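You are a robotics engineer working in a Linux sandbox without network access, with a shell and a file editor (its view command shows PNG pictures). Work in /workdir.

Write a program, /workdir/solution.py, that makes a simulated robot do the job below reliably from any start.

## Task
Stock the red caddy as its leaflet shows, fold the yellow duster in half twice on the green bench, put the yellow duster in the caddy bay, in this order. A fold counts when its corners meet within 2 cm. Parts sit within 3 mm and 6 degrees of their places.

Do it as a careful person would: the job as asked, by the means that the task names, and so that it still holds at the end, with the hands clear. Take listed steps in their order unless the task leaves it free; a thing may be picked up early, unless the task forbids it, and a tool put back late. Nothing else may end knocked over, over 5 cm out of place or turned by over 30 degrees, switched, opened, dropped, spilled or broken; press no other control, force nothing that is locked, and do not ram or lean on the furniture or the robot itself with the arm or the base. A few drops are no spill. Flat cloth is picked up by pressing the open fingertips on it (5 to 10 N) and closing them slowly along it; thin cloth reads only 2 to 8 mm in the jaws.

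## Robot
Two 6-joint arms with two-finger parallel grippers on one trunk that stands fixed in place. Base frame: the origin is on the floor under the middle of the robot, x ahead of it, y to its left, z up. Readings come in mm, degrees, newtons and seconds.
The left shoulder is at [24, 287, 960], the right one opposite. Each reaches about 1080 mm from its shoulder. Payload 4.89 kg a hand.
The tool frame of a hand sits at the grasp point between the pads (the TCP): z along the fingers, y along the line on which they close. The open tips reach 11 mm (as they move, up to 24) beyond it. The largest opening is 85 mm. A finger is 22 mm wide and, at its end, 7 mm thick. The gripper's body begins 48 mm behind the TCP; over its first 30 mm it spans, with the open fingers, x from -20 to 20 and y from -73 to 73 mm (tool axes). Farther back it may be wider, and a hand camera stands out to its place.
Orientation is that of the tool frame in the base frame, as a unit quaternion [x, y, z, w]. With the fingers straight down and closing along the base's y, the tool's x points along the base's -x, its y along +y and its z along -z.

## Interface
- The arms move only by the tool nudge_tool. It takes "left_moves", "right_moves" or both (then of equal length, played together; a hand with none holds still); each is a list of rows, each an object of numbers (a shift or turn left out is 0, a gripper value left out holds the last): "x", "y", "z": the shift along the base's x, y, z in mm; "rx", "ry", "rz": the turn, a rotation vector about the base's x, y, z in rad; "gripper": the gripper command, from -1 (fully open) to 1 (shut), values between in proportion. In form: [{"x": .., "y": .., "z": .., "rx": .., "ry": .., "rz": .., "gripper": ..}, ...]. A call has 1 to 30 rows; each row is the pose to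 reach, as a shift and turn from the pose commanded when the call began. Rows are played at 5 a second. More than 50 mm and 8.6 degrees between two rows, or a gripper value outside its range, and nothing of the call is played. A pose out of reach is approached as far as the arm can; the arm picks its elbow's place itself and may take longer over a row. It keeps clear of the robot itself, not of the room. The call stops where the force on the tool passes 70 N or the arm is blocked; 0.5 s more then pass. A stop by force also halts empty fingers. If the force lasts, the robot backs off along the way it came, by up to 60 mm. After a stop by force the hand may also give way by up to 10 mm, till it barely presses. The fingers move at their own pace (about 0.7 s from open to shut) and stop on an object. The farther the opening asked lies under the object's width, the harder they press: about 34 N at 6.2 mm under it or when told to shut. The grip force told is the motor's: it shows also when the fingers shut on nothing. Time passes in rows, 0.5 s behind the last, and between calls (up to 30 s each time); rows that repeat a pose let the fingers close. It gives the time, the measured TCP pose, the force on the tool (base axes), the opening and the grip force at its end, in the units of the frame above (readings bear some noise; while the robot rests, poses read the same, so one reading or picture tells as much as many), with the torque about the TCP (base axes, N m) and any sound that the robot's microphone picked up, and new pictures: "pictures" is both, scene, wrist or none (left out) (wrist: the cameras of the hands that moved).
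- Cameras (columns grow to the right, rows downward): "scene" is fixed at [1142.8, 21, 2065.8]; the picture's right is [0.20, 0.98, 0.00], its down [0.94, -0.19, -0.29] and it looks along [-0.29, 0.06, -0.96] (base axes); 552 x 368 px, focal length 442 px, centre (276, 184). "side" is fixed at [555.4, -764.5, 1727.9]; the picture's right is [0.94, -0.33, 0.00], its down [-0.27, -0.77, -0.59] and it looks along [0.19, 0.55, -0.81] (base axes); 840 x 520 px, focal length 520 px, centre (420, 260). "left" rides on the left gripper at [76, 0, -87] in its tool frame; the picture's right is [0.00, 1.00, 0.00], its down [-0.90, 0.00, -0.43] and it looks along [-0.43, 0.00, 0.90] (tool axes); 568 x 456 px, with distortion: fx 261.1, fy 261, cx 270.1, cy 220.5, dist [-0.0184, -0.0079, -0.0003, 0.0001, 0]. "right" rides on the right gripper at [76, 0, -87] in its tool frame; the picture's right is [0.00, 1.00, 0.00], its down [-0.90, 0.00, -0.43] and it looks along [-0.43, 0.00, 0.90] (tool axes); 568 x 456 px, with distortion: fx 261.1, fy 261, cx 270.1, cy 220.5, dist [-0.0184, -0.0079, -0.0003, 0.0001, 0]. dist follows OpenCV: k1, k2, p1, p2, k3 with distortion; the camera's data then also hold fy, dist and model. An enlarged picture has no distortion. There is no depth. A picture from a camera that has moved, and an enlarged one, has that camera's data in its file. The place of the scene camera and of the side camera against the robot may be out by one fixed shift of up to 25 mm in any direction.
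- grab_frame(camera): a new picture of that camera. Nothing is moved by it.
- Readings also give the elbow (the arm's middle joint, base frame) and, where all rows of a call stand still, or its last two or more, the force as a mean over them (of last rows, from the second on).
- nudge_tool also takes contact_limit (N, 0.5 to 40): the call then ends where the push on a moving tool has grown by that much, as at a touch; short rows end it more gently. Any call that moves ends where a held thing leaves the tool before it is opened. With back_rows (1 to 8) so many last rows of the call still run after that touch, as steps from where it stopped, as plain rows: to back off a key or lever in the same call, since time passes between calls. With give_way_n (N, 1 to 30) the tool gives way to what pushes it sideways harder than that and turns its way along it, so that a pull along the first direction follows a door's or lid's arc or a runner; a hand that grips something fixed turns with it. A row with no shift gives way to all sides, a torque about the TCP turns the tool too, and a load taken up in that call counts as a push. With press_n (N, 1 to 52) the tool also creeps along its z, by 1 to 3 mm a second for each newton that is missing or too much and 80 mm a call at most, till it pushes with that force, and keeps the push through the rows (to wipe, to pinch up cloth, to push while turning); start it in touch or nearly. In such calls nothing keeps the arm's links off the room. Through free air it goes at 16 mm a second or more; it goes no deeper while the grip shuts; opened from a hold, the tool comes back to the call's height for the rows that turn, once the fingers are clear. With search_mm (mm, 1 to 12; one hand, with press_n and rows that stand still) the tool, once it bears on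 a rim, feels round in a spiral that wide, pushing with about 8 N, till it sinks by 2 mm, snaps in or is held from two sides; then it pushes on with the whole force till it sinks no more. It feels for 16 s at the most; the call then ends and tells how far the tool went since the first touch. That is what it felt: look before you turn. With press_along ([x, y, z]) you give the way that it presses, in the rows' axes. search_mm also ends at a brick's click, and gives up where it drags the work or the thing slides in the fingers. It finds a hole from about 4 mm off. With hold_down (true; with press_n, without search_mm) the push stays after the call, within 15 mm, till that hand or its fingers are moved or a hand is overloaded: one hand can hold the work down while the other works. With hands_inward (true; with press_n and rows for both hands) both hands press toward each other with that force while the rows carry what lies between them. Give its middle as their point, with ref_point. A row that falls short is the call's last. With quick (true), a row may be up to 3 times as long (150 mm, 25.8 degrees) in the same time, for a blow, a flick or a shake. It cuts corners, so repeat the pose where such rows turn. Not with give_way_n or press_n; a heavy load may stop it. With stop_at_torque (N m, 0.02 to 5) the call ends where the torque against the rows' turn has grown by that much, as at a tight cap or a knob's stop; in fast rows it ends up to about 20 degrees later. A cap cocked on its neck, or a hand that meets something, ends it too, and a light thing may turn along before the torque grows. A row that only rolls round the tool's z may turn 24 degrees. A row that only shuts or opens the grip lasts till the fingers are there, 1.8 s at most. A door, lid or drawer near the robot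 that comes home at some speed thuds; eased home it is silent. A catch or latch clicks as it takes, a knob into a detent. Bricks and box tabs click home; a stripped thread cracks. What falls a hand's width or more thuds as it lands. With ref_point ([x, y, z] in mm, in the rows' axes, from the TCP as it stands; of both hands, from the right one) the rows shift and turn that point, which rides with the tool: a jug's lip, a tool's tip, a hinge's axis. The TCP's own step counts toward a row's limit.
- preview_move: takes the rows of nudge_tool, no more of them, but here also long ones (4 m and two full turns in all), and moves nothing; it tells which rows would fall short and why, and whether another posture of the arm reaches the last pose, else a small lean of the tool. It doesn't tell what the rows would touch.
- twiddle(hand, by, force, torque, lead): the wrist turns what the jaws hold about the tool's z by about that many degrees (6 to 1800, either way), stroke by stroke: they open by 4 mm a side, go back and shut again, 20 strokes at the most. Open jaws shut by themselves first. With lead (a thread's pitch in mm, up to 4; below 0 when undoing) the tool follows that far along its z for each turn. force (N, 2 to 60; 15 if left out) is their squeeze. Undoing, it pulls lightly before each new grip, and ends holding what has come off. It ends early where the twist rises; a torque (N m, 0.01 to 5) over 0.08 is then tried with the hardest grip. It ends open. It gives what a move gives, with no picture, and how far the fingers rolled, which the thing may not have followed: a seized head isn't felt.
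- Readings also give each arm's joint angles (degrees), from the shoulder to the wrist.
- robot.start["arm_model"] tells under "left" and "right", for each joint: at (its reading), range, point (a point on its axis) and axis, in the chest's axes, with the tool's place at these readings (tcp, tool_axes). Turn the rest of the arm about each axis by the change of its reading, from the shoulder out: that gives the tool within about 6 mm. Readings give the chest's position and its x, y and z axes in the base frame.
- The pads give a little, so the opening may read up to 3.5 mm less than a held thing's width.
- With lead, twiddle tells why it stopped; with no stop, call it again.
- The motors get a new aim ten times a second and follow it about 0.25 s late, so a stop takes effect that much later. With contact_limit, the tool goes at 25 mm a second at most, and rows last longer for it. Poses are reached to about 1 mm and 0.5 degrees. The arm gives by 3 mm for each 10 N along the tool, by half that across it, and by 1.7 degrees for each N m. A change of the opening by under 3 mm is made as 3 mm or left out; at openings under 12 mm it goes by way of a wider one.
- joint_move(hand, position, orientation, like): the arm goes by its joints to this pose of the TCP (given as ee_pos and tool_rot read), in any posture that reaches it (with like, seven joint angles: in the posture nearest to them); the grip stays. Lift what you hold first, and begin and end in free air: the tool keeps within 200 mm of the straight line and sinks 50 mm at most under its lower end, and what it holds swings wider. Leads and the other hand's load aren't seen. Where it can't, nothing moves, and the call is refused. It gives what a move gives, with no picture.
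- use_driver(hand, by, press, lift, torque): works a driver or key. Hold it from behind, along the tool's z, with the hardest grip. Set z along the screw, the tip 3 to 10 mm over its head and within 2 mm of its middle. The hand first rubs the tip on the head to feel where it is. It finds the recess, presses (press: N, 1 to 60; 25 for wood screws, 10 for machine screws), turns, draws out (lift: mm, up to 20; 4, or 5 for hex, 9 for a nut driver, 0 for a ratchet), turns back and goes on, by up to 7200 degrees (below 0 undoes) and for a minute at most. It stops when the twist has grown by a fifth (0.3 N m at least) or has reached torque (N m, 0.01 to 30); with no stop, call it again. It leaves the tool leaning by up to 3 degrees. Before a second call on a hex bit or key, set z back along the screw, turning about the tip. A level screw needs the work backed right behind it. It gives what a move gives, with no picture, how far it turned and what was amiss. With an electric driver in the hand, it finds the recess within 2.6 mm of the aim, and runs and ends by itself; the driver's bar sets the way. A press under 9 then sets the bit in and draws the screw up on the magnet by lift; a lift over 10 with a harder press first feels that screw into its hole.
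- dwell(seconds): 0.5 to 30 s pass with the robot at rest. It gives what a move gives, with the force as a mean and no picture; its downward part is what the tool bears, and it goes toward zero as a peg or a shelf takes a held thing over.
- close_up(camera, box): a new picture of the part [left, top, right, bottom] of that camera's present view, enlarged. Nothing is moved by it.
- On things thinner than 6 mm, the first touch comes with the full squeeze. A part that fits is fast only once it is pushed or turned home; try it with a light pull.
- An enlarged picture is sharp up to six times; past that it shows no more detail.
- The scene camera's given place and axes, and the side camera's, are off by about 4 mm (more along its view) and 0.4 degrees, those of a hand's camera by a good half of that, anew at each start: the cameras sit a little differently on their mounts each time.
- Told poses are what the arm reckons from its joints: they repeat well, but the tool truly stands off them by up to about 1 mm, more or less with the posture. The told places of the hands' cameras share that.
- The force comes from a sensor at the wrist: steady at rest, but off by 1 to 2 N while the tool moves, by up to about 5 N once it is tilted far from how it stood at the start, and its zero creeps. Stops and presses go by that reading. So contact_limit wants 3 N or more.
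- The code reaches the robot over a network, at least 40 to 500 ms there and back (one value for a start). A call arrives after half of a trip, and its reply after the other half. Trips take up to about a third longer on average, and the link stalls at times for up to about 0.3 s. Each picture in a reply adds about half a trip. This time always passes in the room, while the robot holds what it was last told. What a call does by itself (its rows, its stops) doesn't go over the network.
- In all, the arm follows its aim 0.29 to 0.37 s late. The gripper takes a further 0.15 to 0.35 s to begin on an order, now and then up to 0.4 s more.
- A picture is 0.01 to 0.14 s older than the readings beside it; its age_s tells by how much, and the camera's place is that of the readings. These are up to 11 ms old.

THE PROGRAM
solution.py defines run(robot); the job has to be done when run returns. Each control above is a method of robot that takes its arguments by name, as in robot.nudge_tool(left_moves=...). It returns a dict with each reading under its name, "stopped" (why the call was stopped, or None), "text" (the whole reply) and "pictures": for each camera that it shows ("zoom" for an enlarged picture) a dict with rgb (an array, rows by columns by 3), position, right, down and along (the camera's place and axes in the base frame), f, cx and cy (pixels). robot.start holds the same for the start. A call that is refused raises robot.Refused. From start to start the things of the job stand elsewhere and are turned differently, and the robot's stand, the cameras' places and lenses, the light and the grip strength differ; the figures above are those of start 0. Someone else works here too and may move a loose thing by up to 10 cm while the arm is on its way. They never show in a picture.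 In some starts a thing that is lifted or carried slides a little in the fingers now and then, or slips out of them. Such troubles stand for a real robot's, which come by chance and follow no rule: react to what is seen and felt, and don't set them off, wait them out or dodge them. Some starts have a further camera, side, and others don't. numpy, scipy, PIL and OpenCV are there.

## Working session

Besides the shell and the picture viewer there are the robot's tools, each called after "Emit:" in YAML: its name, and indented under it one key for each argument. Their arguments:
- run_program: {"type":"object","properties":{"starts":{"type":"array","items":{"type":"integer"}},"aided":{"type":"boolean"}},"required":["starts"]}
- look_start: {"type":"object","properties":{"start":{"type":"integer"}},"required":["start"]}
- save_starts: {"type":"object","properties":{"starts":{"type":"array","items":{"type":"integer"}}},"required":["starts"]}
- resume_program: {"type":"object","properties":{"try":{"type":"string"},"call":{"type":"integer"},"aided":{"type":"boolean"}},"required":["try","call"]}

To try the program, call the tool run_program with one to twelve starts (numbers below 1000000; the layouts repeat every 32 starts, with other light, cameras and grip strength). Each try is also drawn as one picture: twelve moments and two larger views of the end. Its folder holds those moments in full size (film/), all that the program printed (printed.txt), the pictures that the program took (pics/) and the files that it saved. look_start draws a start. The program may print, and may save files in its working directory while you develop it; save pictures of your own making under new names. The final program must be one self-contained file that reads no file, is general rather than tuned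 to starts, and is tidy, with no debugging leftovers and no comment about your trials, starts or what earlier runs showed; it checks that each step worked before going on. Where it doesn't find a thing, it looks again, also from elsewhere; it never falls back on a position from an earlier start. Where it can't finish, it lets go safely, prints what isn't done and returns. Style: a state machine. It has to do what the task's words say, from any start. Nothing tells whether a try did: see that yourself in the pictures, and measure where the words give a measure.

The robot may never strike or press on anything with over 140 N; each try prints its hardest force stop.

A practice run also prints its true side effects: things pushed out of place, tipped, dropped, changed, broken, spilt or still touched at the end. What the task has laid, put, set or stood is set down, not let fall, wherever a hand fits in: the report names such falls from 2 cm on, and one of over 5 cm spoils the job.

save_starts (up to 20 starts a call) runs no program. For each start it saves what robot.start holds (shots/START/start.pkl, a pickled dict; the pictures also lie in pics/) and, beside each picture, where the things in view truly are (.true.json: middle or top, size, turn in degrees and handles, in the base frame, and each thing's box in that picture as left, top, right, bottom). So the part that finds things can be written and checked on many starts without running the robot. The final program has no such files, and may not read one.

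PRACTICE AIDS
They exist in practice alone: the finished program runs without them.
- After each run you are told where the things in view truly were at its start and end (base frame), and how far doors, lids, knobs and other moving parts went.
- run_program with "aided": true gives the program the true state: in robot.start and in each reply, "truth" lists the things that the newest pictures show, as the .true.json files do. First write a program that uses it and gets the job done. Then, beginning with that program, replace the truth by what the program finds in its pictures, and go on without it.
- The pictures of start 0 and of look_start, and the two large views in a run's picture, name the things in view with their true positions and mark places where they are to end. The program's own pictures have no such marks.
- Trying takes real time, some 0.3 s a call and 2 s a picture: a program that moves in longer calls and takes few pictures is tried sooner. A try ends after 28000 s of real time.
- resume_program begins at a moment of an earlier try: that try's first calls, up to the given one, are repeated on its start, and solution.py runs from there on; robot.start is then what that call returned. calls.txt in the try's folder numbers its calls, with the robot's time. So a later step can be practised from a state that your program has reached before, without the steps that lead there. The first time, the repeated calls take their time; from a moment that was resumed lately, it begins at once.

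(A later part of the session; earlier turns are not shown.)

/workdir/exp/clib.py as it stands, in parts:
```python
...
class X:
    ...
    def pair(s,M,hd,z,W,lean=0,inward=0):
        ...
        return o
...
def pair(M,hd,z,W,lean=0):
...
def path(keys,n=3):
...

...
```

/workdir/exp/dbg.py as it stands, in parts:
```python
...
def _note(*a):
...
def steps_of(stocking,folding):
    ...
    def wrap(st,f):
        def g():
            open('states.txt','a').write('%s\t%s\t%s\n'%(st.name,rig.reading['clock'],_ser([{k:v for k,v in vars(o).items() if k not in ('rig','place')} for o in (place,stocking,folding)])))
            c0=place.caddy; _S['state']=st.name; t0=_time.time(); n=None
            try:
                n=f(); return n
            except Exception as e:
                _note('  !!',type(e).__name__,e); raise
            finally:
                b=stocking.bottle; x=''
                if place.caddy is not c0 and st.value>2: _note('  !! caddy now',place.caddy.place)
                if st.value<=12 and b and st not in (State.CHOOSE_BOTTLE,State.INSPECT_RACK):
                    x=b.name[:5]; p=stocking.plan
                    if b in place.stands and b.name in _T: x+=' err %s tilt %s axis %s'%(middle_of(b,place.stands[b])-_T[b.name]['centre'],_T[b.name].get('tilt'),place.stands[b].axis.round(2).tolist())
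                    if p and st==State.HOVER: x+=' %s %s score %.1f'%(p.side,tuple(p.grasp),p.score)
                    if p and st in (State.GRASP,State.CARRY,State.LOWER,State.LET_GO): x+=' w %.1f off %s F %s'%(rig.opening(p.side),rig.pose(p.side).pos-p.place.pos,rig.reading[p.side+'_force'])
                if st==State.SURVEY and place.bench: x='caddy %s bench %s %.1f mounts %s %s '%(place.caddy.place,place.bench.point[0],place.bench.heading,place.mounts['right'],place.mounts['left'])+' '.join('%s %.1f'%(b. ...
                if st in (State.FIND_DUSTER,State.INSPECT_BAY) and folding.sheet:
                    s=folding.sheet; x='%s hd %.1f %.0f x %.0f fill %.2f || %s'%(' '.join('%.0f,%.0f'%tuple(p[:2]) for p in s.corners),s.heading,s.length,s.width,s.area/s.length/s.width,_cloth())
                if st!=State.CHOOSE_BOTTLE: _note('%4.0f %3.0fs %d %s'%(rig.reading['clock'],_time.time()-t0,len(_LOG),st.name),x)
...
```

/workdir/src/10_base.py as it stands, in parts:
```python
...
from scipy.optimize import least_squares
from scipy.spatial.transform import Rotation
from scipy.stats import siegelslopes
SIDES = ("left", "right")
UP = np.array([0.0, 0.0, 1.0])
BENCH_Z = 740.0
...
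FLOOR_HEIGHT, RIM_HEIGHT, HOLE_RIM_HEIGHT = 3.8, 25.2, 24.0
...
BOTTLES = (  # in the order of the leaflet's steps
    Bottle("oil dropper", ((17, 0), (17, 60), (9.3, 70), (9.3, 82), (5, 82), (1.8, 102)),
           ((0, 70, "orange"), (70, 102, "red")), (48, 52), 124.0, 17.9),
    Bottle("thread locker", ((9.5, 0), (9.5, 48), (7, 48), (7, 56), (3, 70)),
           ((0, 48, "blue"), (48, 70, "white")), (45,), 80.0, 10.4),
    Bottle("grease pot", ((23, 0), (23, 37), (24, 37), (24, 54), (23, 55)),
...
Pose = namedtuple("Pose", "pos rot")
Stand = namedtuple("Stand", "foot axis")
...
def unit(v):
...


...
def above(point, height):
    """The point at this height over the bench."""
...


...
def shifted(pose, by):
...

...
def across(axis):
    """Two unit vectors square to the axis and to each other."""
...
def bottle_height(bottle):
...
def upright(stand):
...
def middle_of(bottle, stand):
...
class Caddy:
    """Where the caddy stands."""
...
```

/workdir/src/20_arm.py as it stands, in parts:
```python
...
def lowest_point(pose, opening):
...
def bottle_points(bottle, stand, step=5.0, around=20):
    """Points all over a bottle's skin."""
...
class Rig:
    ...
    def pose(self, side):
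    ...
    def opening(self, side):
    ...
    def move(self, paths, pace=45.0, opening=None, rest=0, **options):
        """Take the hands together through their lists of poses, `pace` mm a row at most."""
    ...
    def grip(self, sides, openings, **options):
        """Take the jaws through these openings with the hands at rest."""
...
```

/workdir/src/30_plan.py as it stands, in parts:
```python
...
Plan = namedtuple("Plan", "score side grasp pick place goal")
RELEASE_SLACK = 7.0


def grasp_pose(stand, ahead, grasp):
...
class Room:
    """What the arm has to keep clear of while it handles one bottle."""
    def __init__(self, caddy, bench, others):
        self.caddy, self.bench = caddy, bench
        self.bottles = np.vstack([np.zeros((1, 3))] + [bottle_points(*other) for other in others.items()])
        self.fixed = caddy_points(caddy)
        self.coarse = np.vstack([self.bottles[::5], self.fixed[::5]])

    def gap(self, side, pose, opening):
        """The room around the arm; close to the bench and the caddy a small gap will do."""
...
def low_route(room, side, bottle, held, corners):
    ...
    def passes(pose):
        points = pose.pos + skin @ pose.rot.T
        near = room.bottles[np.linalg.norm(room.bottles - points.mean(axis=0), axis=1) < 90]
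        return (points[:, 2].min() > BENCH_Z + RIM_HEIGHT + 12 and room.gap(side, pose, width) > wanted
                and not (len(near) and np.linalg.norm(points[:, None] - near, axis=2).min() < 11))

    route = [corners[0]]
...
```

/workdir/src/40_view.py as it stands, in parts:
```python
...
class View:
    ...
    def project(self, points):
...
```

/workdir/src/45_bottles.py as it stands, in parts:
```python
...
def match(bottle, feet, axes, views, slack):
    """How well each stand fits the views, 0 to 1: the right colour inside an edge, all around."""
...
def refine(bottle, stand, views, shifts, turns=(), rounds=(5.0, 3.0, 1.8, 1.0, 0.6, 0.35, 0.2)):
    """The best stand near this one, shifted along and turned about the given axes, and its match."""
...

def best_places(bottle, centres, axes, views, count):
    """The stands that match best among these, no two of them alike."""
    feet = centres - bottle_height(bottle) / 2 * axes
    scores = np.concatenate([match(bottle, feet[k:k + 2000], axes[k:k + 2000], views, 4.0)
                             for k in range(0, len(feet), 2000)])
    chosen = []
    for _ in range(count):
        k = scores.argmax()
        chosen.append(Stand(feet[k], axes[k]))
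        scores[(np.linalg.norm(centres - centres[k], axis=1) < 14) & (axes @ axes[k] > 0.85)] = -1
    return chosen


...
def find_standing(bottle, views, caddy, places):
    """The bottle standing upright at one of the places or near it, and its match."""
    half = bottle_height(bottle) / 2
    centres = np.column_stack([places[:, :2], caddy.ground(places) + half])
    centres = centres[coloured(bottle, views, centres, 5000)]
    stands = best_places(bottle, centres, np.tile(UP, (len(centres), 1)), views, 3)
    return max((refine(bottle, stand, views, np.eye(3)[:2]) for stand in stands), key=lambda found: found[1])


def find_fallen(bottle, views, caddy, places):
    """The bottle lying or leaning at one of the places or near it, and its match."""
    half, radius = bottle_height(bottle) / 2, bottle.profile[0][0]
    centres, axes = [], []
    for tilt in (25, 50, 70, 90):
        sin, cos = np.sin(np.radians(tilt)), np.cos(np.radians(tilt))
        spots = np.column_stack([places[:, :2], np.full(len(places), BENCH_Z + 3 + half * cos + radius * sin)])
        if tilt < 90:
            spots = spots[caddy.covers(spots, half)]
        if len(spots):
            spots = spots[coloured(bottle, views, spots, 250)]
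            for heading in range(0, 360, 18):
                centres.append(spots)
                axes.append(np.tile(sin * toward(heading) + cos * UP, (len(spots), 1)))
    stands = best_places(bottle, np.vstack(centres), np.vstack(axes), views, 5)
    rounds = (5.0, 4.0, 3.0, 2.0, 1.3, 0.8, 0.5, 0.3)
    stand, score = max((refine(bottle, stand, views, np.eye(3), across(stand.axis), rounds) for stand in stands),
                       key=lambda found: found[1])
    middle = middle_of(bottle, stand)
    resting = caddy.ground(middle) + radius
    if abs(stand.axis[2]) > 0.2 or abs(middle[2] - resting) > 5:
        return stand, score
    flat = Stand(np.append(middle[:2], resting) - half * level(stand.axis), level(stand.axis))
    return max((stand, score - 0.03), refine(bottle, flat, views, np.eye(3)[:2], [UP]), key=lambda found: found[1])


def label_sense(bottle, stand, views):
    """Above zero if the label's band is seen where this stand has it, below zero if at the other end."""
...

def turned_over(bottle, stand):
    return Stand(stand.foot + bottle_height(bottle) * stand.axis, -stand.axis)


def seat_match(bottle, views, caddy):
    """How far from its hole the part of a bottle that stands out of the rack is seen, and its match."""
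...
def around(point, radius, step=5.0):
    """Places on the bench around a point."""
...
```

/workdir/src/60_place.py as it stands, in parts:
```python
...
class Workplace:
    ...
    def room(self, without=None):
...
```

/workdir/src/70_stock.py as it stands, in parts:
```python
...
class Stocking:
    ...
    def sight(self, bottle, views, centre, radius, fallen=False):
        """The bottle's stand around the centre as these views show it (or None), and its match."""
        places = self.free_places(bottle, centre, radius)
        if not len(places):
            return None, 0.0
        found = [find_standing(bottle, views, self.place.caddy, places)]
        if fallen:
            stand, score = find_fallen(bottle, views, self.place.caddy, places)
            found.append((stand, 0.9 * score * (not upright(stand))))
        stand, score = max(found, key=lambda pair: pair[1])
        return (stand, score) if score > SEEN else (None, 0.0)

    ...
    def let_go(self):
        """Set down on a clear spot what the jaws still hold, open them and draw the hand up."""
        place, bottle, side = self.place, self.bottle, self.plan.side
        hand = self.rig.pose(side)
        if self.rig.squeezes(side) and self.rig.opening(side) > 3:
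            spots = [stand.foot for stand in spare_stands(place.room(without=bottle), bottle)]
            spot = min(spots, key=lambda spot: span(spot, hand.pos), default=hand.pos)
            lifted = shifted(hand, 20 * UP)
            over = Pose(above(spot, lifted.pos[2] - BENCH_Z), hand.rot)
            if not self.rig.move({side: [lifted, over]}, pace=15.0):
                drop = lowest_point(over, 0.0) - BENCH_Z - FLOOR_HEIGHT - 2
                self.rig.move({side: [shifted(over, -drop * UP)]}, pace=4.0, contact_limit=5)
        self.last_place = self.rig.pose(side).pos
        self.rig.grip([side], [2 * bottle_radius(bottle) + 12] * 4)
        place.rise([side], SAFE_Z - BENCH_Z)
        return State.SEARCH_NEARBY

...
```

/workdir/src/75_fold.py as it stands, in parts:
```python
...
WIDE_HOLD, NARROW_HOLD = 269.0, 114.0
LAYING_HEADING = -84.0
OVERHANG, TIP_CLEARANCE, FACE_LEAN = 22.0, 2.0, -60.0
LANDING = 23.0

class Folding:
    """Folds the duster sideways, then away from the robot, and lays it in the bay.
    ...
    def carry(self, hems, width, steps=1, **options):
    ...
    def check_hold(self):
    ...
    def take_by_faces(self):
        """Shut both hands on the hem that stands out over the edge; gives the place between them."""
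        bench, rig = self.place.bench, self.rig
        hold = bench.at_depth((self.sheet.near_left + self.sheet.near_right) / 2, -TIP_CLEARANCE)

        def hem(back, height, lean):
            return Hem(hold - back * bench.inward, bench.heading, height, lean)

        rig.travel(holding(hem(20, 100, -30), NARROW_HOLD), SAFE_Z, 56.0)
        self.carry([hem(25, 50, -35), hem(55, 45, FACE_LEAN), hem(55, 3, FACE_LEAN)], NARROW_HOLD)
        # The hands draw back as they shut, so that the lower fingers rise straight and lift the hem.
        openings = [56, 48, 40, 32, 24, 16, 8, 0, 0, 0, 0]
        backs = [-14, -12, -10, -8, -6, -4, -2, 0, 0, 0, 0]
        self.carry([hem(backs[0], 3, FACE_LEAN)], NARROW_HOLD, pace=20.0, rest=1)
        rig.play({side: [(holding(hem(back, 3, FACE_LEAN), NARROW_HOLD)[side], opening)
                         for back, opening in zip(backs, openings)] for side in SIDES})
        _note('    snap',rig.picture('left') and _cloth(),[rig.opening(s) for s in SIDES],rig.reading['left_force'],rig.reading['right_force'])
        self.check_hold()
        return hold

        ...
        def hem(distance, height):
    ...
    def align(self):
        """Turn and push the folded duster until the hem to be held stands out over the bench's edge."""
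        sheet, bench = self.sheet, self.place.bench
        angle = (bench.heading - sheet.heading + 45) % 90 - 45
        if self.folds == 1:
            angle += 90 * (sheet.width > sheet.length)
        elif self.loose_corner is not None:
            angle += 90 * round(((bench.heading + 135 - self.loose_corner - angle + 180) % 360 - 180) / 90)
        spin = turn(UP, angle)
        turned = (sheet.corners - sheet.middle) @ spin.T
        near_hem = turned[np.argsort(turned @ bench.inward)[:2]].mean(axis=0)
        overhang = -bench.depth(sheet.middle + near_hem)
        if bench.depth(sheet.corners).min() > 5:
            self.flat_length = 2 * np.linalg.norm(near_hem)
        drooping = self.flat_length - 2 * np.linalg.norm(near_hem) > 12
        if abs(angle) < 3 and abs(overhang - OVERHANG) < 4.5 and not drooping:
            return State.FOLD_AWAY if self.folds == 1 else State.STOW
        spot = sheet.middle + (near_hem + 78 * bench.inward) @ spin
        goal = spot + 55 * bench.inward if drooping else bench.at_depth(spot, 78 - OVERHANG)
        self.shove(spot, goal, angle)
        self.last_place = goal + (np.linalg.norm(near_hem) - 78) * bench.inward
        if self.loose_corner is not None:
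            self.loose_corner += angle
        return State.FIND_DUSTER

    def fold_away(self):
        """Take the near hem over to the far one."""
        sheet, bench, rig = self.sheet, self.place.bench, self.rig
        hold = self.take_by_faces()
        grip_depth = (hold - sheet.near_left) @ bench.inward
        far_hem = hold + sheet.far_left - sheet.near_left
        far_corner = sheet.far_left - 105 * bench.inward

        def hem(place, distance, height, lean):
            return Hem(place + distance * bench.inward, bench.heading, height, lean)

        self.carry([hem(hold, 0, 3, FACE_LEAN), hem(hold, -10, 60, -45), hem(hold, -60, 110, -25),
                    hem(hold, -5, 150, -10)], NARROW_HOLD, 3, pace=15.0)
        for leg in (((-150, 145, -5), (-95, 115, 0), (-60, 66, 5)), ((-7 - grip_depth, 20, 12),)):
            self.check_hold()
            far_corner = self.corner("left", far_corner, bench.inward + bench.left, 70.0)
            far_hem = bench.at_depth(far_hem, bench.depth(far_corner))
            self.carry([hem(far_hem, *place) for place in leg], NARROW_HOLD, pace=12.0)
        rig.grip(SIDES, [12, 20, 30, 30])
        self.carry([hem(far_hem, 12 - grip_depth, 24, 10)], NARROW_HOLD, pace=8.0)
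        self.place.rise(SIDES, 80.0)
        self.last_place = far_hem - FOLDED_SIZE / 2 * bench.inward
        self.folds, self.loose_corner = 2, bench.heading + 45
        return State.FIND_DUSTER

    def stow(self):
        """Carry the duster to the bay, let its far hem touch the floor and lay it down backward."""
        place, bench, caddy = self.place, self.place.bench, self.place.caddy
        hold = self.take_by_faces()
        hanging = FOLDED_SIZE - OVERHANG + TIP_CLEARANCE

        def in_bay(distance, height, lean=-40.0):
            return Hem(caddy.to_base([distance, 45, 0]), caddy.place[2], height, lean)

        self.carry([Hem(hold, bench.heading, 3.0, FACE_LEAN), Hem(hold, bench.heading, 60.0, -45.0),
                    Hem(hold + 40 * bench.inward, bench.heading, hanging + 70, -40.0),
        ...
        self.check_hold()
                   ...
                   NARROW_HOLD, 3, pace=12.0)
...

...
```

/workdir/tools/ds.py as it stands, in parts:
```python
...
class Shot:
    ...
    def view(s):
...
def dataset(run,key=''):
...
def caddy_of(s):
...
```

```bash
cd /workdir && cat tools/S.py | head; cat > /tmp/t1.py <<'E'
import sys; sys.path.insert(0,'/workdir/tools')
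from ds import *
sh=list(dataset('035_start21','SEARCH_NEARBY'))[3:6]
V=[s.view() for s in sh]; b=BOTTLES[0]; cad=caddy_of(sh[0]); T=sh[0].T['oil dropper']; print(T)
c=np.array(T['centre'])
st,sc=find_fallen(b,V,cad,around(c,150)); print(middle_of(b,st),st.axis,sc)
ax=unit([0.2,-0.97,0]); s2,sc2=refine(b,Stand(c-51*ax,ax),V,np.eye(3),across(ax),(5.0, 4.0, 3.0, 2.0, 1.3, 0.8, 0.5, 0.3)); print(middle_of(b,s2),s2.axis,sc2)
ims=[]
for s,v in zip(sh,V):
    im=cv2.imread(s.f); p=v.project(c[None])[0].astype(int)
    im=cv2.copyMakeBorder(im,80,80,80,80,0)[p[1]:p[1]+160,p[0]:p[0]+160]; ims.append(cv2.resize(im,None,fx=2.5,fy=2.5))
cv2.imwrite('/tmp/a.png',cv2.hconcat(ims))
E
python3 /tmp/t1.py
```

```text
import glob
exec(''.join(open(f).read() for f in sorted(glob.glob('/workdir/src/[1-8]*.py'))))
{'name': 'oil dropper', 'centre': [739.0, -365.0, 761.0], 'size': [34.0, 34.0, 102.0], 'yaw': -172.0, 'tilt': 90, 'foot_top_z': [737.0, 784.0]}
[ 731.81 -329.85  769.47] [-0.18  0.94  0.29] 0.26594944900919903
[ 738.88 -364.91  762.79] [ 0.13 -0.99  0.02] 0.3136276211788064
```

View /tmp/a.png

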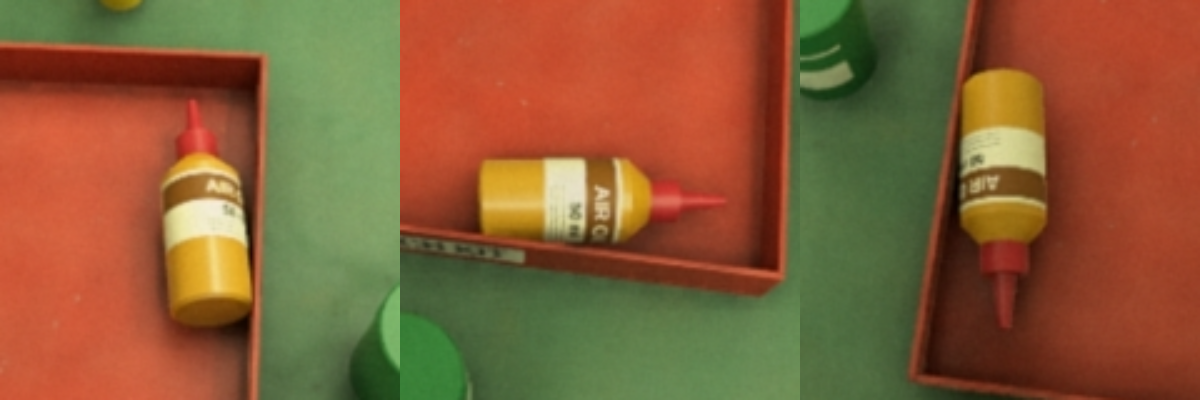

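```bash
cd /workdir && python3 - <<'E'
def sub(p,a,b):
    s=open(p).read(); assert s.count(a)==1,(p,a,s.count(a)); open(p,'w').write(s.replace(a,b))
p='src/75_fold.py'; s=open(p).read()
old=s[s.index("        # The hands draw back as they shut"):s.index("        self.check_hold()\n        return hold")]
sub(p,old,'''        self.carry([hem(0, 3, FACE_LEAN)], NARROW_HOLD, pace=20.0, rest=1)
        rig.grip(SIDES, [45, 35, 25, 15, 5, 0, 0, 0])
''')
sub(p,"OVERHANG, TIP_CLEARANCE, FACE_LEAN = 22.0, 2.0, -60.0\n","OVERHANG = {1: 21.0, 2: 14.0}  # by the number of folds: enough to take hold of, too little to droop\nTIP_CLEARANCE, FACE_LEAN = 2.0, -60.0\n")
sub(p,"abs(overhang - OVERHANG) < 4.5","abs(overhang - OVERHANG[self.folds]) < 3.5")
sub(p,"78 - OVERHANG)","78 - OVERHANG[self.folds])")
sub(p,"FOLDED_SIZE - OVERHANG + TIP","FOLDED_SIZE - OVERHANG[2] + TIP")
sub(p,"((-7 - grip_depth, 20, 12),)","((-9 - grip_depth, 20, 12),)")
sub(p,"hem(far_hem, 12 - grip_depth","hem(far_hem, 10 - grip_depth")

p='src/45_bottles.py'
sub(p,'''    rounds = (5.0, 4.0, 3.0, 2.0, 1.3, 0.8, 0.5, 0.3)
    stand, score = max((refine(bottle, stand, views, np.eye(3), across(stand.axis), rounds) for stand in stands),
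                       key=lambda found: found[1])
''','''
    def refined(stand):
        return refine(bottle, stand, views, np.eye(3), across(stand.axis), (5.0, 4.0, 3.0, 2.0, 1.3, 0.8, 0.5, 0.3))

    stand, score = best_of(map(refined, stands))
    stand, score = best_of([(stand, score), refined(turned_over(bottle, stand))])
''')
sub(p,"    return max((stand, score - 0.03), refine(bottle, flat, views, np.eye(3)[:2], [UP]), key=lambda found: found[1])","    return best_of([(stand, score - 0.03), refine(bottle, flat, views, np.eye(3)[:2], [UP])])")
sub(p,"    return max((refine(bottle, stand, views, np.eye(3)[:2]) for stand in stands), key=lambda found: found[1])","    return best_of(refine(bottle, stand, views, np.eye(3)[:2]) for stand in stands)")
sub(p,'''def turned_over(bottle, stand):
    return Stand(stand.foot + bottle_height(bottle) * stand.axis, -stand.axis)


''','')
sub(p,'''def best_places(''','''def best_of(stands_and_matches):
    return max(stands_and_matches, key=lambda found: found[1])


def turned_over(bottle, stand):
    """The stand with the bottle's body in the same place and its top the other way."""
    return Stand(stand.foot + bottle.bands[0][1] * stand.axis, -stand.axis)


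def best_places(''')
sub('src/70_stock.py',"max(found, key=lambda pair: pair[1])","best_of(found)")

p='src/30_plan.py'
sub(p,"RELEASE_SLACK = 7.0\n","RELEASE_SLACK = 7.0\nSLIDE_ALLOWANCE = 20.0  # how far a bottle can slide down in the jaws without leaving them\n")
sub(p,'''        near = room.bottles[np.linalg.norm(room.bottles - points.mean(axis=0), axis=1) < 90]
        return (points[:, 2].min() > BENCH_Z + RIM_HEIGHT + 12 and room.gap(side, pose, width) > wanted
                and not (len(near) and np.linalg.norm(points[:, None] - near, axis=2).min() < 11))
''','''        points = np.vstack([points, points - SLIDE_ALLOWANCE * UP])
        return (points[:, 2].min() > BENCH_Z + 15 and room.things.query(points)[0].min() > 11
                and room.gap(side, pose, width) > wanted)
''')
sub(p,'''        self.coarse = np.vstack([self.bottles[::5], self.fixed[::5]])
''','''        self.coarse = np.vstack([self.bottles[::5], self.fixed[::5]])
        self.things = KDTree(np.vstack([self.bottles, self.fixed]))
''')
sub('src/10_base.py',"from scipy.spatial.transform","from scipy.spatial import KDTree\nfrom scipy.spatial.transform")

p='src/70_stock.py'
s=open(p).read()
old=s[s.index("            lifted = shifted(hand, 20 * UP)"):s.index("        self.last_place = self.rig.pose(side).pos")]
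sub(p,old,'''            self.rig.move({side: [shifted(hand, 32 * UP)]}, pace=15.0)
            self.rig.move({side: [Pose(above(spot, hand.pos[2] + 32 - BENCH_Z), hand.rot)]}, pace=15.0, contact_limit=5)
            over = self.rig.pose(side)
            drop = lowest_point(over, 0.0) - BENCH_Z - FLOOR_HEIGHT - 2
            self.rig.move({side: [shifted(over, -drop * UP)]}, pace=4.0, contact_limit=5)
''')
E
cat > tools/tf.py <<'E'
"""find_fallen/standing on all SEARCH_NEARBY triples"""
import sys; sys.path.insert(0,'/workdir/tools')
from ds import *
from multiprocessing import Pool
import re
jobs=[]
for run in sys.argv[1:]:
    for d in sorted(glob.glob(f'/workdir/runs/{run}_start*')):
        names=[m.group(1) for l in open(d+'/notes.txt') for m in [re.search(r'SEARCH_NEARBY (\w+)',l)] if m]
        sh=list(dataset(d.split('/')[-1],'SEARCH_NEARBY'))
        if len(sh)==3*len(names):
            for k,n in enumerate(names): jobs.append((d.split('/')[-1],n,sh[3*k:3*k+3]))
def job(j):
    d,n,sh=j; b=[b for b in BOTTLES if b.name.startswith(n)][0]; T=sh[-1].T[b.name]; c=np.array(T['centre']); V=[s.view() for s in sh]
    bay=sh[-1].T['caddy bay']; cad=Caddy(*bay['top'][:2],bay['yaw']+90); P=around(c+[20,-15,0],150)
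    f=find_fallen(b,V,cad,P); st,sc=best_of([find_standing(b,V,cad,P),(f[0],0.9*f[1]*(not upright(f[0])))])
    ls=label_sense(b,st,V)
    if ls<(-0.15 if st.axis[2]>0.5 else 0): st=turned_over(b,st)
    return '%s %s tilt %s/%.0f err %.1f score %.2f label %.2f'%(d,n,T['tilt'],np.degrees(np.arccos(st.axis[2])),np.linalg.norm(middle_of(b,st)-c),sc,ls)
with Pool(8) as p: print('\n'.join(p.map(job,jobs)))
E
nproc; time python3 tools/tf.py 034 035
```

```text
2
034_start0 graph tilt 90/90 err 1.6 score 0.37 label 0.18
034_start1 threa tilt 90/90 err 1.6 score 0.64 label 1.00
034_start5 oil tilt 98/90 err 3.7 score 0.37 label 1.00
034_start5 oil tilt 0/0 err 0.9 score 0.40 label 1.00
034_start5 oil tilt 99/99 err 1.5 score 0.46 label 1.00
035_start18 oil tilt 90/90 err 0.8 score 0.27 label 1.00
035_start18 oil tilt 0/0 err 1.2 score 0.33 label 1.00
035_start18 greas tilt 0/23 err 7.7 score 0.28 label -0.20
035_start20 greas tilt 0/0 err 0.9 score 0.38 label 0.39
035_start20 graph tilt 90/90 err 0.7 score 0.44 label 0.58
035_start21 oil tilt 90/90 err 1.3 score 0.31 label 1.00
035_start21 oil tilt 90/90 err 0.4 score 0.26 label 1.00
035_start21 oil tilt 81/81 err 1.2 score 0.30 label 1.00
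035_start6 greas tilt 0/0 err 0.6 score 0.33 label 0.51
real	0m25.303s
user	0m48.718s
sys	0m0.678s
```

```bash
cd /workdir && cat > /tmp/t1.py <<'E'
import sys; sys.path.insert(0,'/workdir/tools')
from ds import *
sh=list(dataset('035_start18','SEARCH_NEARBY'))[6:9]
V=[s.view() for s in sh]; b=BOTTLES[2]; bay=sh[-1].T['caddy bay']; cad=Caddy(*bay['top'][:2],bay['yaw']+90); T=sh[0].T[b.name]; print(T)
c=np.array(T['centre'])
for off in ([20,-15,0],[0,0,0],[3,2,0]):
  P=around(c+off,150)
  for f in (find_standing,find_fallen):
    st,sc=f(b,V,cad,P); print(f.__name__,middle_of(b,st)-c,st.axis,round(sc,3))
ims=[]
for s,v in zip(sh,V):
    im=cv2.imread(s.f); p=v.project(c[None])[0].astype(int)
    im=cv2.copyMakeBorder(im,80,80,80,80,0)[p[1]:p[1]+160,p[0]:p[0]+160]; ims.append(cv2.resize(im,None,fx=2,fy=2))
cv2.imwrite('/tmp/a.png',cv2.hconcat(ims))
E
python3 /tmp/t1.py
```

```text
{'name': 'grease pot', 'centre': [832.0, -211.0, 771.0], 'size': [48.0, 48.0, 55.0], 'yaw': 147.0, 'tilt': 0, 'foot_top_z': [744.0, 799.0]}
find_standing [-0.92  0.65  0.3 ] [0. 0. 1.] 0.281
find_fallen [6.48 3.24 2.57] [ 0.36  0.13 -0.92] 0.316
find_standing [-0.92  0.65  0.3 ] [0. 0. 1.] 0.281
find_fallen [6.48 3.24 2.57] [ 0.36  0.13 -0.92] 0.316
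find_standing [-0.95  0.66  0.3 ] [0. 0. 1.] 0.281
find_fallen [ 0.66 -8.08  4.74] [-0.13  0.56  0.82] 0.312
```

View /tmp/a.png

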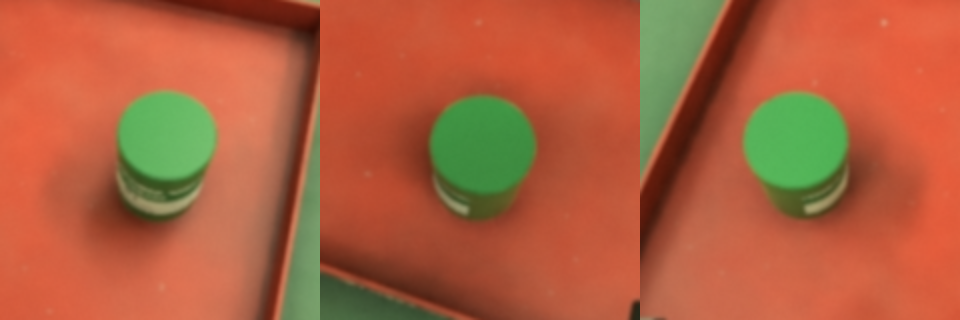

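```bash
cd /workdir && python3 - <<'E'
def sub(p,a,b):
    s=open(p).read(); assert s.count(a)==1,(p,a,s.count(a)); open(p,'w').write(s.replace(a,b))
p='src/45_bottles.py'
sub(p,'''def find_fallen(bottle, views, caddy, places):
    """The bottle lying or leaning at one of the places or near it, and its match."""
    half, radius = bottle_height(bottle) / 2, bottle.profile[0][0]
''','''def find_fallen(bottle, views, room, places):
    """The bottle lying or leaning at one of the places or near it, and its match."""
    caddy, half, radius = room.caddy, bottle_height(bottle) / 2, bottle.profile[0][0]
''')
sub(p,'''    def refined(stand):
        return refine(bottle, stand, views, np.eye(3), across(stand.axis), (5.0, 4.0, 3.0, 2.0, 1.3, 0.8, 0.5, 0.3))
''','''    def refined(guess):
        found, fit = refine(bottle, guess, views, np.eye(3), across(guess.axis), (5, 4, 3, 2, 1.3, 0.8, 0.5, 0.3))
        leans_on_nothing = (0.25 < abs(found.axis[2]) < 0.99
                            and room.things.query(bottle_points(bottle, found))[0].min() > 7)
        return found, fit * (0.7 if leans_on_nothing else 1.0)
''')
sub('src/70_stock.py',"find_fallen(bottle, views, self.place.caddy, places)","find_fallen(bottle, views, self.place.room(without=bottle), places)")
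sub('tools/tf.py',"find_fallen(b,V,cad,P)","find_fallen(b,V,Room(cad,None,{}),P)")
E
python3 tools/tf.py 034 035 032 033 031 030 029| cut -c1-70; sed -i "s/if p and st in (State.GRASP/if st==State.STOW: x+=''\n                    if p and st in (State.GRASP/" exp/dbg.py; cat >> exp/dbg.py <<'E'
_tf=Folding.take_by_faces
def _take(self):
    r=_tf(self); _note('    faces',[self.rig.opening(s) for s in SIDES]); return r
Folding.take_by_faces=_take
E
./mk exp/dbg.py
```

```text
Traceback (most recent call last):
  File "/workdir/tools/tf.py", line 9, in <module>
    names=[m.group(1) for l in open(d+'/notes.txt') for m in [re.search(r'SEARCH_NEARBY (\w+)',l)] if m]
                               ~~~~^^^^^^^^^^^^^^^^
FileNotFoundError: [Errno 2] No such file or directory: '/workdir/runs/029_start0/notes.txt'
```

```bash
cd /workdir && python3 tools/tf.py 034 035 032 033 | cut -c1-70
```

```text
034_start0 graph tilt 90/90 err 1.6 score 0.37 label 0.18
034_start1 threa tilt 90/90 err 1.6 score 0.64 label 1.00
034_start5 oil tilt 98/90 err 3.7 score 0.37 label 1.00
034_start5 oil tilt 0/0 err 0.9 score 0.40 label 1.00
034_start5 oil tilt 99/99 err 1.5 score 0.46 label 1.00
035_start18 oil tilt 90/90 err 0.8 score 0.27 label 1.00
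035_start18 oil tilt 0/0 err 1.2 score 0.33 label 1.00
035_start18 greas tilt 0/0 err 1.2 score 0.28 label 0.41
035_start20 greas tilt 0/0 err 0.9 score 0.38 label 0.39
035_start20 graph tilt 90/90 err 0.7 score 0.44 label 0.58
035_start21 oil tilt 90/90 err 1.3 score 0.31 label 1.00
035_start21 oil tilt 90/90 err 0.4 score 0.26 label 1.00
035_start21 oil tilt 81/81 err 1.2 score 0.30 label 1.00
035_start6 greas tilt 0/0 err 0.6 score 0.33 label 0.51
032_start2 greas tilt 89/90 err 1.4 score 0.31 label 0.73
032_start2 greas tilt 89/94 err 2.3 score 0.31 label 0.86
032_start2 greas tilt 89/90 err 1.3 score 0.32 label 0.77
032_start2 greas tilt 89/95 err 1.3 score 0.32 label 0.92
032_start2 greas tilt 89/90 err 1.3 score 0.33 label 0.78
032_start2 greas tilt 89/90 err 1.2 score 0.32 label 0.77
032_start2 greas tilt 89/90 err 1.4 score 0.32 label 0.76
```

Emit:
run_program:
  starts: [37,38,50,52,53,32,33,41,48,43]
  aided: true

```text
start 37: the program ran to its end; ended at 437 s after 192 calls; force stops 0; side effects: none; picture: runs/038_start37/film.png
truly, at the start (base frame, mm): oil dropper middle [749.0, -392.0, 791.0], turned -178.0 degrees; thread locker middle [720.0, 49.0, 775.0], turned 45.0 degrees; grease pot middle [648.0, -108.0, 767.0], turned 66.0 degrees; sealant stick middle [665.0, -302.0, 777.0], turned 109.0 degrees; leak tester middle [657.0, 36.0, 787.0], turned -143.0 degrees; graphite puffer middle [830.0, 49.0, 778.0], turned 88.0 degrees; yellow duster middle [832.0, 316.0, 742.0], its own corners [[655.0, 407.0, 741.0], [721.0, 157.0, 741.0], [1011.0, 209.0, 741.0], [937.0, 495.0, 741.0]], 94% lying open; green bench top [946.0, 160.0, 740.0], turned -90.0 degrees; caddy bay top [823.0, -140.0, 744.0], turned -90.0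 degrees; red caddy middle [856.0, -140.0, 753.0], turned -90.0 degrees
truly, at the end (base frame, mm): oil dropper middle [965.0, -17.0, 795.0], turned 46.0 degrees; thread locker middle [965.0, -61.0, 779.0], turned -35.0 degrees; grease pot middle [965.0, -111.0, 771.0], turned -77.0 degrees; sealant stick middle [965.0, -163.0, 781.0], turned 13.0 degrees; leak tester middle [966.0, -213.0, 791.0], turned 73.0 degrees; graphite puffer middle [965.0, -266.0, 782.0], turned 120.0 degrees; yellow duster middle [829.0, -96.0, 750.0], its own corners [[763.0, -22.0, 747.0], [764.0, -24.0, 749.0], [764.0, -25.0, 751.0], [763.0, -24.0, 745.0]], 27% lying open; green bench top [946.0, 160.0, 740.0], turned -90.0 degrees; caddy bay top [823.0, -140.0, 744.0], turned -90.0 degrees
The job is done.

start 38: the program ran to its end; ended at 546 s after 217 calls; force stops 0; side effects: none; picture: runs/038_start38/film.png
truly, at the start (base frame, mm): oil dropper middle [774.0, -410.0, 791.0], turned 138.0 degrees; thread locker middle [624.0, -311.0, 775.0], turned -6.0 degrees; grease pot middle [644.0, -390.0, 767.0], turned -153.0 degrees; sealant stick middle [649.0, -188.0, 777.0], turned -80.0 degrees; leak tester middle [663.0, -128.0, 787.0], turned -118.0 degrees; graphite puffer middle [645.0, -11.0, 778.0], turned 109.0 degrees; yellow duster middle [830.0, 257.0, 742.0], its own corners [[687.0, 395.0, 741.0], [678.0, 136.0, 741.0], [970.0, 103.0, 741.0], [983.0, 398.0, 741.0]], 94% lying open; green bench top [946.0, 110.0, 740.0], turned -90.0 degrees; caddy bay top [823.0, -190.0, 744.0], turned -90.0 degrees; red caddy middle [856.0, -190.0, 753.0], turned -90.0 degrees
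truly, at the end (base frame, mm): oil dropper middle [965.0, -66.0, 795.0], turned 2.0 degrees; thread locker middle [965.0, -111.0, 779.0], turned -109.0 degrees; grease pot middle [965.0, -161.0, 771.0], turned 126.0 degrees; sealant stick middle [965.0, -213.0, 781.0], turned -32.0 degrees; leak tester middle [965.0, -263.0, 791.0], turned 106.0 degrees; graphite puffer middle [965.0, -315.0, 782.0], turned -19.0 degrees; yellow duster middle [831.0, -148.0, 750.0], its own corners [[770.0, -72.0, 746.0], [768.0, -73.0, 748.0], [766.0, -75.0, 749.0], [767.0, -75.0, 745.0]], 26% lying open; green bench top [946.0, 110.0, 740.0], turned -90.0 degrees; caddy bay top [823.0, -190.0, 744.0], turned -90.0 degrees
LOWER: the grease pot did not go down to its place
The job is done.

start 50: the program ran to its end; ended at 525 s after 192 calls; force stops 0; side effects: none; picture: runs/038_start50/film.png
truly, at the start (base frame, mm): oil dropper middle [715.0, -417.0, 791.0], turned 84.0 degrees; thread locker middle [648.0, -13.0, 775.0], turned 138.0 degrees; grease pot middle [652.0, -202.0, 767.0], turned -77.0 degrees; sealant stick middle [779.0, -423.0, 777.0], turned 77.0 degrees; leak tester middle [816.0, 29.0, 787.0], turned -138.0 degrees; graphite puffer middle [636.0, -76.0, 778.0], turned -99.0 degrees; yellow duster middle [812.0, 276.0, 742.0], its own corners [[653.0, 395.0, 741.0], [676.0, 137.0, 741.0], [971.0, 141.0, 741.0], [946.0, 436.0, 741.0]], 94% lying open; green bench top [946.0, 110.0, 740.0], turned -90.0 degrees; caddy bay top [823.0, -190.0, 744.0], turned -90.0 degrees; red caddy middle [856.0, -190.0, 753.0], turned -90.0 degrees
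truly, at the end (base frame, mm): oil dropper middle [964.0, -66.0, 795.0], turned -52.0 degrees; thread locker middle [964.0, -111.0, 779.0], turned 18.0 degrees; grease pot middle [964.0, -160.0, 771.0], turned 148.0 degrees; sealant stick middle [965.0, -212.0, 781.0], turned -11.0 degrees; leak tester middle [964.0, -262.0, 791.0], turned -122.0 degrees; graphite puffer middle [964.0, -315.0, 782.0], turned 141.0 degrees; yellow duster middle [828.0, -144.0, 749.0], its own corners [[756.0, -74.0, 747.0], [759.0, -74.0, 751.0], [761.0, -76.0, 753.0], [757.0, -75.0, 745.0]], 26% lying open; green bench top [946.0, 110.0, 740.0], turned -90.0 degrees; caddy bay top [823.0, -190.0, 744.0], turned -90.0 degrees
The job is done.

start 52: the program ran to its end; ended at 444 s after 187 calls; force stops 0; side effects: none; picture: runs/038_start52/film.png
truly, at the start (base frame, mm): oil dropper middle [678.0, -381.0, 791.0], turned 172.0 degrees; thread locker middle [740.0, -344.0, 775.0], turned -6.0 degrees; grease pot middle [653.0, -138.0, 767.0], turned -108.0 degrees; sealant stick middle [647.0, -225.0, 777.0], turned 154.0 degrees; leak tester middle [760.0, 67.0, 787.0], turned -20.0 degrees; graphite puffer middle [681.0, 4.0, 778.0], turned -5.0 degrees; yellow duster middle [859.0, 298.0, 742.0], its own corners [[696.0, 412.0, 741.0], [728.0, 155.0, 741.0], [1022.0, 168.0, 741.0], [988.0, 461.0, 741.0]], 94% lying open; green bench top [946.0, 160.0, 740.0], turned -90.0 degrees; caddy bay top [823.0, -140.0, 744.0], turned -90.0 degrees; red caddy middle [856.0, -140.0, 753.0], turned -90.0 degrees
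truly, at the end (base frame, mm): oil dropper middle [966.0, -16.0, 795.0], turned 36.0 degrees; thread locker middle [965.0, -61.0, 779.0], turned -94.0 degrees; grease pot middle [965.0, -110.0, 771.0], turned 108.0 degrees; sealant stick middle [966.0, -162.0, 781.0], turned 50.0 degrees; leak tester middle [965.0, -212.0, 791.0], turned -5.0 degrees; graphite puffer middle [965.0, -265.0, 782.0], turned -134.0 degrees; yellow duster middle [831.0, -96.0, 750.0], its own corners [[763.0, -24.0, 746.0], [765.0, -24.0, 749.0], [766.0, -27.0, 751.0], [761.0, -26.0, 745.0]], 27% lying open; green bench top [946.0, 160.0, 740.0], turned -90.0 degrees; caddy bay top [823.0, -140.0, 744.0], turned -90.0 degrees
The job is done.

start 53: the program ran to its end; ended at 456 s after 198 calls; force stops 0; side effects: none; picture: runs/038_start53/film.png
truly, at the start (base frame, mm): oil dropper middle [721.0, -518.0, 791.0], turned -170.0 degrees; thread locker middle [801.0, -98.0, 775.0], turned 139.0 degrees; grease pot middle [649.0, -299.0, 767.0], turned -77.0 degrees; sealant stick middle [788.0, -497.0, 777.0], turned -49.0 degrees; leak tester middle [683.0, -60.0, 787.0], turned 50.0 degrees; graphite puffer middle [644.0, -124.0, 778.0], turned 97.0 degrees; yellow duster middle [839.0, 143.0, 742.0], its own corners [[699.0, 284.0, 741.0], [685.0, 26.0, 741.0], [976.0, -13.0, 741.0], [994.0, 282.0, 741.0]], 93% lying open; green bench top [946.0, 10.0, 740.0], turned -90.0 degrees; caddy bay top [824.0, -290.0, 744.0], turned -90.0 degrees
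truly, at the end (base frame, mm): oil dropper middle [966.0, -167.0, 795.0], turned 6.0 degrees; thread locker middle [964.0, -211.0, 779.0], turned 19.0 degrees; grease pot middle [965.0, -260.0, 771.0], turned 148.0 degrees; sealant stick middle [965.0, -312.0, 781.0], turned -129.0 degrees; leak tester middle [964.0, -362.0, 791.0], turned -86.0 degrees; graphite puffer middle [965.0, -416.0, 782.0], turned -23.0 degrees; yellow duster middle [827.0, -248.0, 749.0], its own corners [[760.0, -175.0, 746.0], [758.0, -175.0, 752.0], [759.0, -176.0, 753.0], [754.0, -181.0, 745.0]], 26% lying open; green bench top [946.0, 10.0, 740.0], turned -90.0 degrees; caddy bay top [823.0, -290.0, 744.0], turned -90.0 degrees
The job is done.

start 32: the program ran to its end; ended at 462 s after 188 calls; force stops 0; side effects: none; picture: runs/038_start32/film.png
truly, at the start (base frame, mm): oil dropper middle [701.0, -442.0, 791.0], turned 124.0 degrees; thread locker middle [804.0, -11.0, 775.0], turned -23.0 degrees; grease pot middle [663.0, -286.0, 767.0], turned -109.0 degrees; sealant stick middle [640.0, -454.0, 777.0], turned 31.0 degrees; leak tester middle [668.0, -77.0, 787.0], turned -7.0 degrees; graphite puffer middle [641.0, -187.0, 778.0], turned 154.0 degrees; yellow duster middle [830.0, 210.0, 742.0], its own corners [[649.0, 293.0, 741.0], [727.0, 46.0, 741.0], [1013.0, 112.0, 741.0], [927.0, 395.0, 741.0]], 94% lying open; green bench top [946.0, 60.0, 740.0], turned -90.0 degrees; caddy bay top [824.0, -240.0, 744.0], turned -90.0 degrees; red caddy middle [856.0, -240.0, 753.0], turned -90.0 degrees
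truly, at the end (base frame, mm): oil dropper middle [966.0, -116.0, 795.0], turned -12.0 degrees; thread locker middle [965.0, -161.0, 779.0], turned 25.0 degrees; grease pot middle [966.0, -210.0, 771.0], turned 123.0 degrees; sealant stick middle [965.0, -261.0, 781.0], turned 171.0 degrees; leak tester middle [964.0, -313.0, 791.0], turned -148.0 degrees; graphite puffer middle [966.0, -365.0, 782.0], turned 50.0 degrees; yellow duster middle [828.0, -194.0, 749.0], its own corners [[759.0, -123.0, 746.0], [759.0, -124.0, 752.0], [760.0, -125.0, 754.0], [754.0, -128.0, 745.0]], 27% lying open; green bench top [946.0, 60.0, 740.0], turned -90.0 degrees; caddy bay top [824.0, -240.0, 744.0], turned -90.0 degrees
The job is done.

start 33: the program ran to its end; ended at 485 s after 194 calls; force stops 0; side effects: none; picture: runs/038_start33/film.png
truly, at the start (base frame, mm): oil dropper middle [651.0, -362.0, 791.0], turned 179.0 degrees; thread locker middle [700.0, -503.0, 775.0], turned -95.0 degrees; grease pot middle [637.0, -296.0, 767.0], turned 36.0 degrees; sealant stick middle [646.0, -193.0, 777.0], turned -109.0 degrees; leak tester middle [667.0, -126.0, 787.0], turned -121.0 degrees; graphite puffer middle [781.0, -60.0, 778.0], turned 75.0 degrees; yellow duster middle [806.0, 171.0, 742.0], its own corners [[628.0, 260.0, 741.0], [697.0, 11.0, 741.0], [986.0, 66.0, 741.0], [909.0, 352.0, 741.0]], 94% lying open; green bench top [946.0, 10.0, 740.0], turned -90.0 degrees; caddy bay top [824.0, -290.0, 744.0], turned -90.0 degrees
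truly, at the end (base frame, mm): oil dropper middle [965.0, -167.0, 795.0], turned 67.0 degrees; thread locker middle [965.0, -211.0, 779.0], turned -175.0 degrees; grease pot middle [965.0, -261.0, 771.0], turned -93.0 degrees; sealant stick middle [965.0, -313.0, 781.0], turned -56.0 degrees; leak tester middle [964.0, -363.0, 791.0], turned 99.0 degrees; graphite puffer middle [965.0, -416.0, 782.0], turned 115.0 degrees; yellow duster middle [827.0, -250.0, 750.0], its own corners [[768.0, -178.0, 747.0], [768.0, -173.0, 755.0], [764.0, -177.0, 756.0], [768.0, -179.0, 745.0]], 26% lying open; green bench top [946.0, 10.0, 740.0], turned -90.0 degrees; caddy bay top [824.0, -290.0, 744.0], turned -90.0 degrees
The job is done.

start 41: the program ran to its end; ended at 533 s after 210 calls; force stops 0; side effects: none; picture: runs/038_start41/film.png
truly, at the start (base frame, mm): oil dropper middle [663.0, -163.0, 791.0], turned -117.0 degrees; thread locker middle [701.0, 5.0, 775.0], turned -47.0 degrees; grease pot middle [683.0, -392.0, 767.0], turned 40.0 degrees; sealant stick middle [630.0, -218.0, 777.0], turned 84.0 degrees; leak tester middle [667.0, -97.0, 787.0], turned -88.0 degrees; graphite puffer middle [864.0, 41.0, 778.0], turned -63.0 degrees; yellow duster middle [856.0, 213.0, 742.0], its own corners [[704.0, 341.0, 741.0], [713.0, 82.0, 741.0], [1007.0, 69.0, 741.0], [998.0, 365.0, 741.0]], 93% lying open; green bench top [946.0, 110.0, 740.0], turned -90.0 degrees; caddy bay top [823.0, -190.0, 744.0], turned -90.0 degrees; red caddy middle [856.0, -190.0, 753.0], turned -90.0 degrees
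truly, at the end (base frame, mm): oil dropper middle [966.0, -66.0, 795.0], turned -142.0 degrees; thread locker middle [965.0, -111.0, 779.0], turned -143.0 degrees; grease pot middle [966.0, -160.0, 771.0], turned -80.0 degrees; sealant stick middle [965.0, -213.0, 781.0], turned -18.0 degrees; leak tester middle [965.0, -263.0, 791.0], turned 136.0 degrees; graphite puffer middle [965.0, -316.0, 782.0], turned -31.0 degrees; yellow duster middle [829.0, -147.0, 750.0], its own corners [[763.0, -73.0, 746.0], [763.0, -73.0, 752.0], [767.0, -74.0, 754.0], [762.0, -77.0, 745.0]], 27% lying open; green bench top [946.0, 110.0, 740.0], turned -90.0 degrees; caddy bay top [823.0, -190.0, 744.0], turned -90.0 degrees
CARRY: stopped in row 4 (right hand): the held thing left the tool; the commanded pose is now the measured one
The job is done.

start 48: the program ran to its end; ended at 791 s after 341 calls; force stops 0; side effects: none; picture: runs/038_start48/film.png
truly, at the start (base frame, mm): oil dropper middle [689.0, -380.0, 791.0], turned 33.0 degrees; thread locker middle [646.0, -37.0, 775.0], turned 175.0 degrees; grease pot middle [661.0, -140.0, 767.0], turned -97.0 degrees; sealant stick middle [677.0, -275.0, 777.0], turned -100.0 degrees; leak tester middle [663.0, 86.0, 787.0], turned -172.0 degrees; graphite puffer middle [733.0, 65.0, 778.0], turned 60.0 degrees; yellow duster middle [798.0, 338.0, 742.0], its own corners [[618.0, 421.0, 741.0], [694.0, 174.0, 741.0], [981.0, 238.0, 741.0], [896.0, 522.0, 741.0]], 94% lying open; green bench top [946.0, 160.0, 740.0], turned -90.0 degrees; caddy bay top [823.0, -140.0, 744.0], turned -90.0 degrees
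truly, at the end (base frame, mm): oil dropper middle [965.0, -17.0, 795.0], turned -101.0 degrees; thread locker middle [965.0, -61.0, 779.0], turned 109.0 degrees; grease pot middle [964.0, -110.0, 771.0], turned -139.0 degrees; sealant stick middle [964.0, -163.0, 781.0], turned 164.0 degrees; leak tester middle [964.0, -212.0, 791.0], turned -164.0 degrees; graphite puffer middle [964.0, -265.0, 782.0], turned 92.0 degrees; yellow duster middle [706.0, 137.0, 739.0], its own corners [[855.0, 204.0, 741.0], [576.0, 208.0, 715.0], [576.0, 212.0, 713.0], [857.0, 201.0, 741.0]], 47% lying open; green bench top [946.0, 160.0, 740.0], turned -90.0 degrees; caddy bay top [823.0, -140.0, 744.0], turned -90.0 degrees
CARRY: the thread locker has slipped
HOVER: the right hand fell short
CARRY: stopped in row 15 (right hand): the held thing left the tool; the commanded pose is now the measured one
FIND_DUSTER: the duster does not lie flat and square
Not done: the duster is not folded twice; the duster is not in the bay.

start 43: the program ran to its end; ended at 619 s after 259 calls; force stops 0; side effects: none; picture: runs/038_start43/film.png
truly, at the start (base frame, mm): oil dropper middle [605.0, -408.0, 791.0], turned -19.0 degrees; thread locker middle [670.0, -238.0, 775.0], turned 4.0 degrees; grease pot middle [655.0, -124.0, 767.0], turned -74.0 degrees; sealant stick middle [821.0, -413.0, 777.0], turned -82.0 degrees; leak tester middle [856.0, 55.0, 787.0], turned -13.0 degrees; graphite puffer middle [638.0, -3.0, 778.0], turned 104.0 degrees; yellow duster middle [805.0, 256.0, 742.0], its own corners [[627.0, 345.0, 741.0], [696.0, 95.0, 741.0], [985.0, 151.0, 741.0], [908.0, 437.0, 741.0]], 94% lying open; green bench top [946.0, 110.0, 740.0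], turned -90.0 degrees; caddy bay top [823.0, -190.0, 744.0], turned -90.0 degrees; red caddy middle [856.0, -190.0, 753.0], turned -90.0 degrees
truly, at the end (base frame, mm): oil dropper middle [964.0, -67.0, 795.0], turned -150.0 degrees; thread locker middle [965.0, -110.0, 779.0], turned -104.0 degrees; grease pot middle [965.0, -161.0, 771.0], turned 143.0 degrees; sealant stick middle [965.0, -212.0, 781.0], turned -154.0 degrees; leak tester middle [965.0, -263.0, 791.0], turned 2.0 degrees; graphite puffer middle [965.0, -315.0, 782.0], turned -133.0 degrees; yellow duster middle [827.0, -147.0, 750.0], its own corners [[761.0, -74.0, 746.0], [763.0, -73.0, 751.0], [766.0, -74.0, 753.0], [760.0, -77.0, 745.0]], 26% lying open; green bench top [946.0, 110.0, 740.0], turned -90.0 degrees; caddy bay top [823.0, -190.0, 744.0], turned -90.0 degrees
CARRY: stopped in row 27 (right hand): the held thing left the tool; the commanded pose is now the measured one
CARRY: stopped in row 6 (right hand): the held thing left the tool; the commanded pose is now the measured one
The job is done.
```

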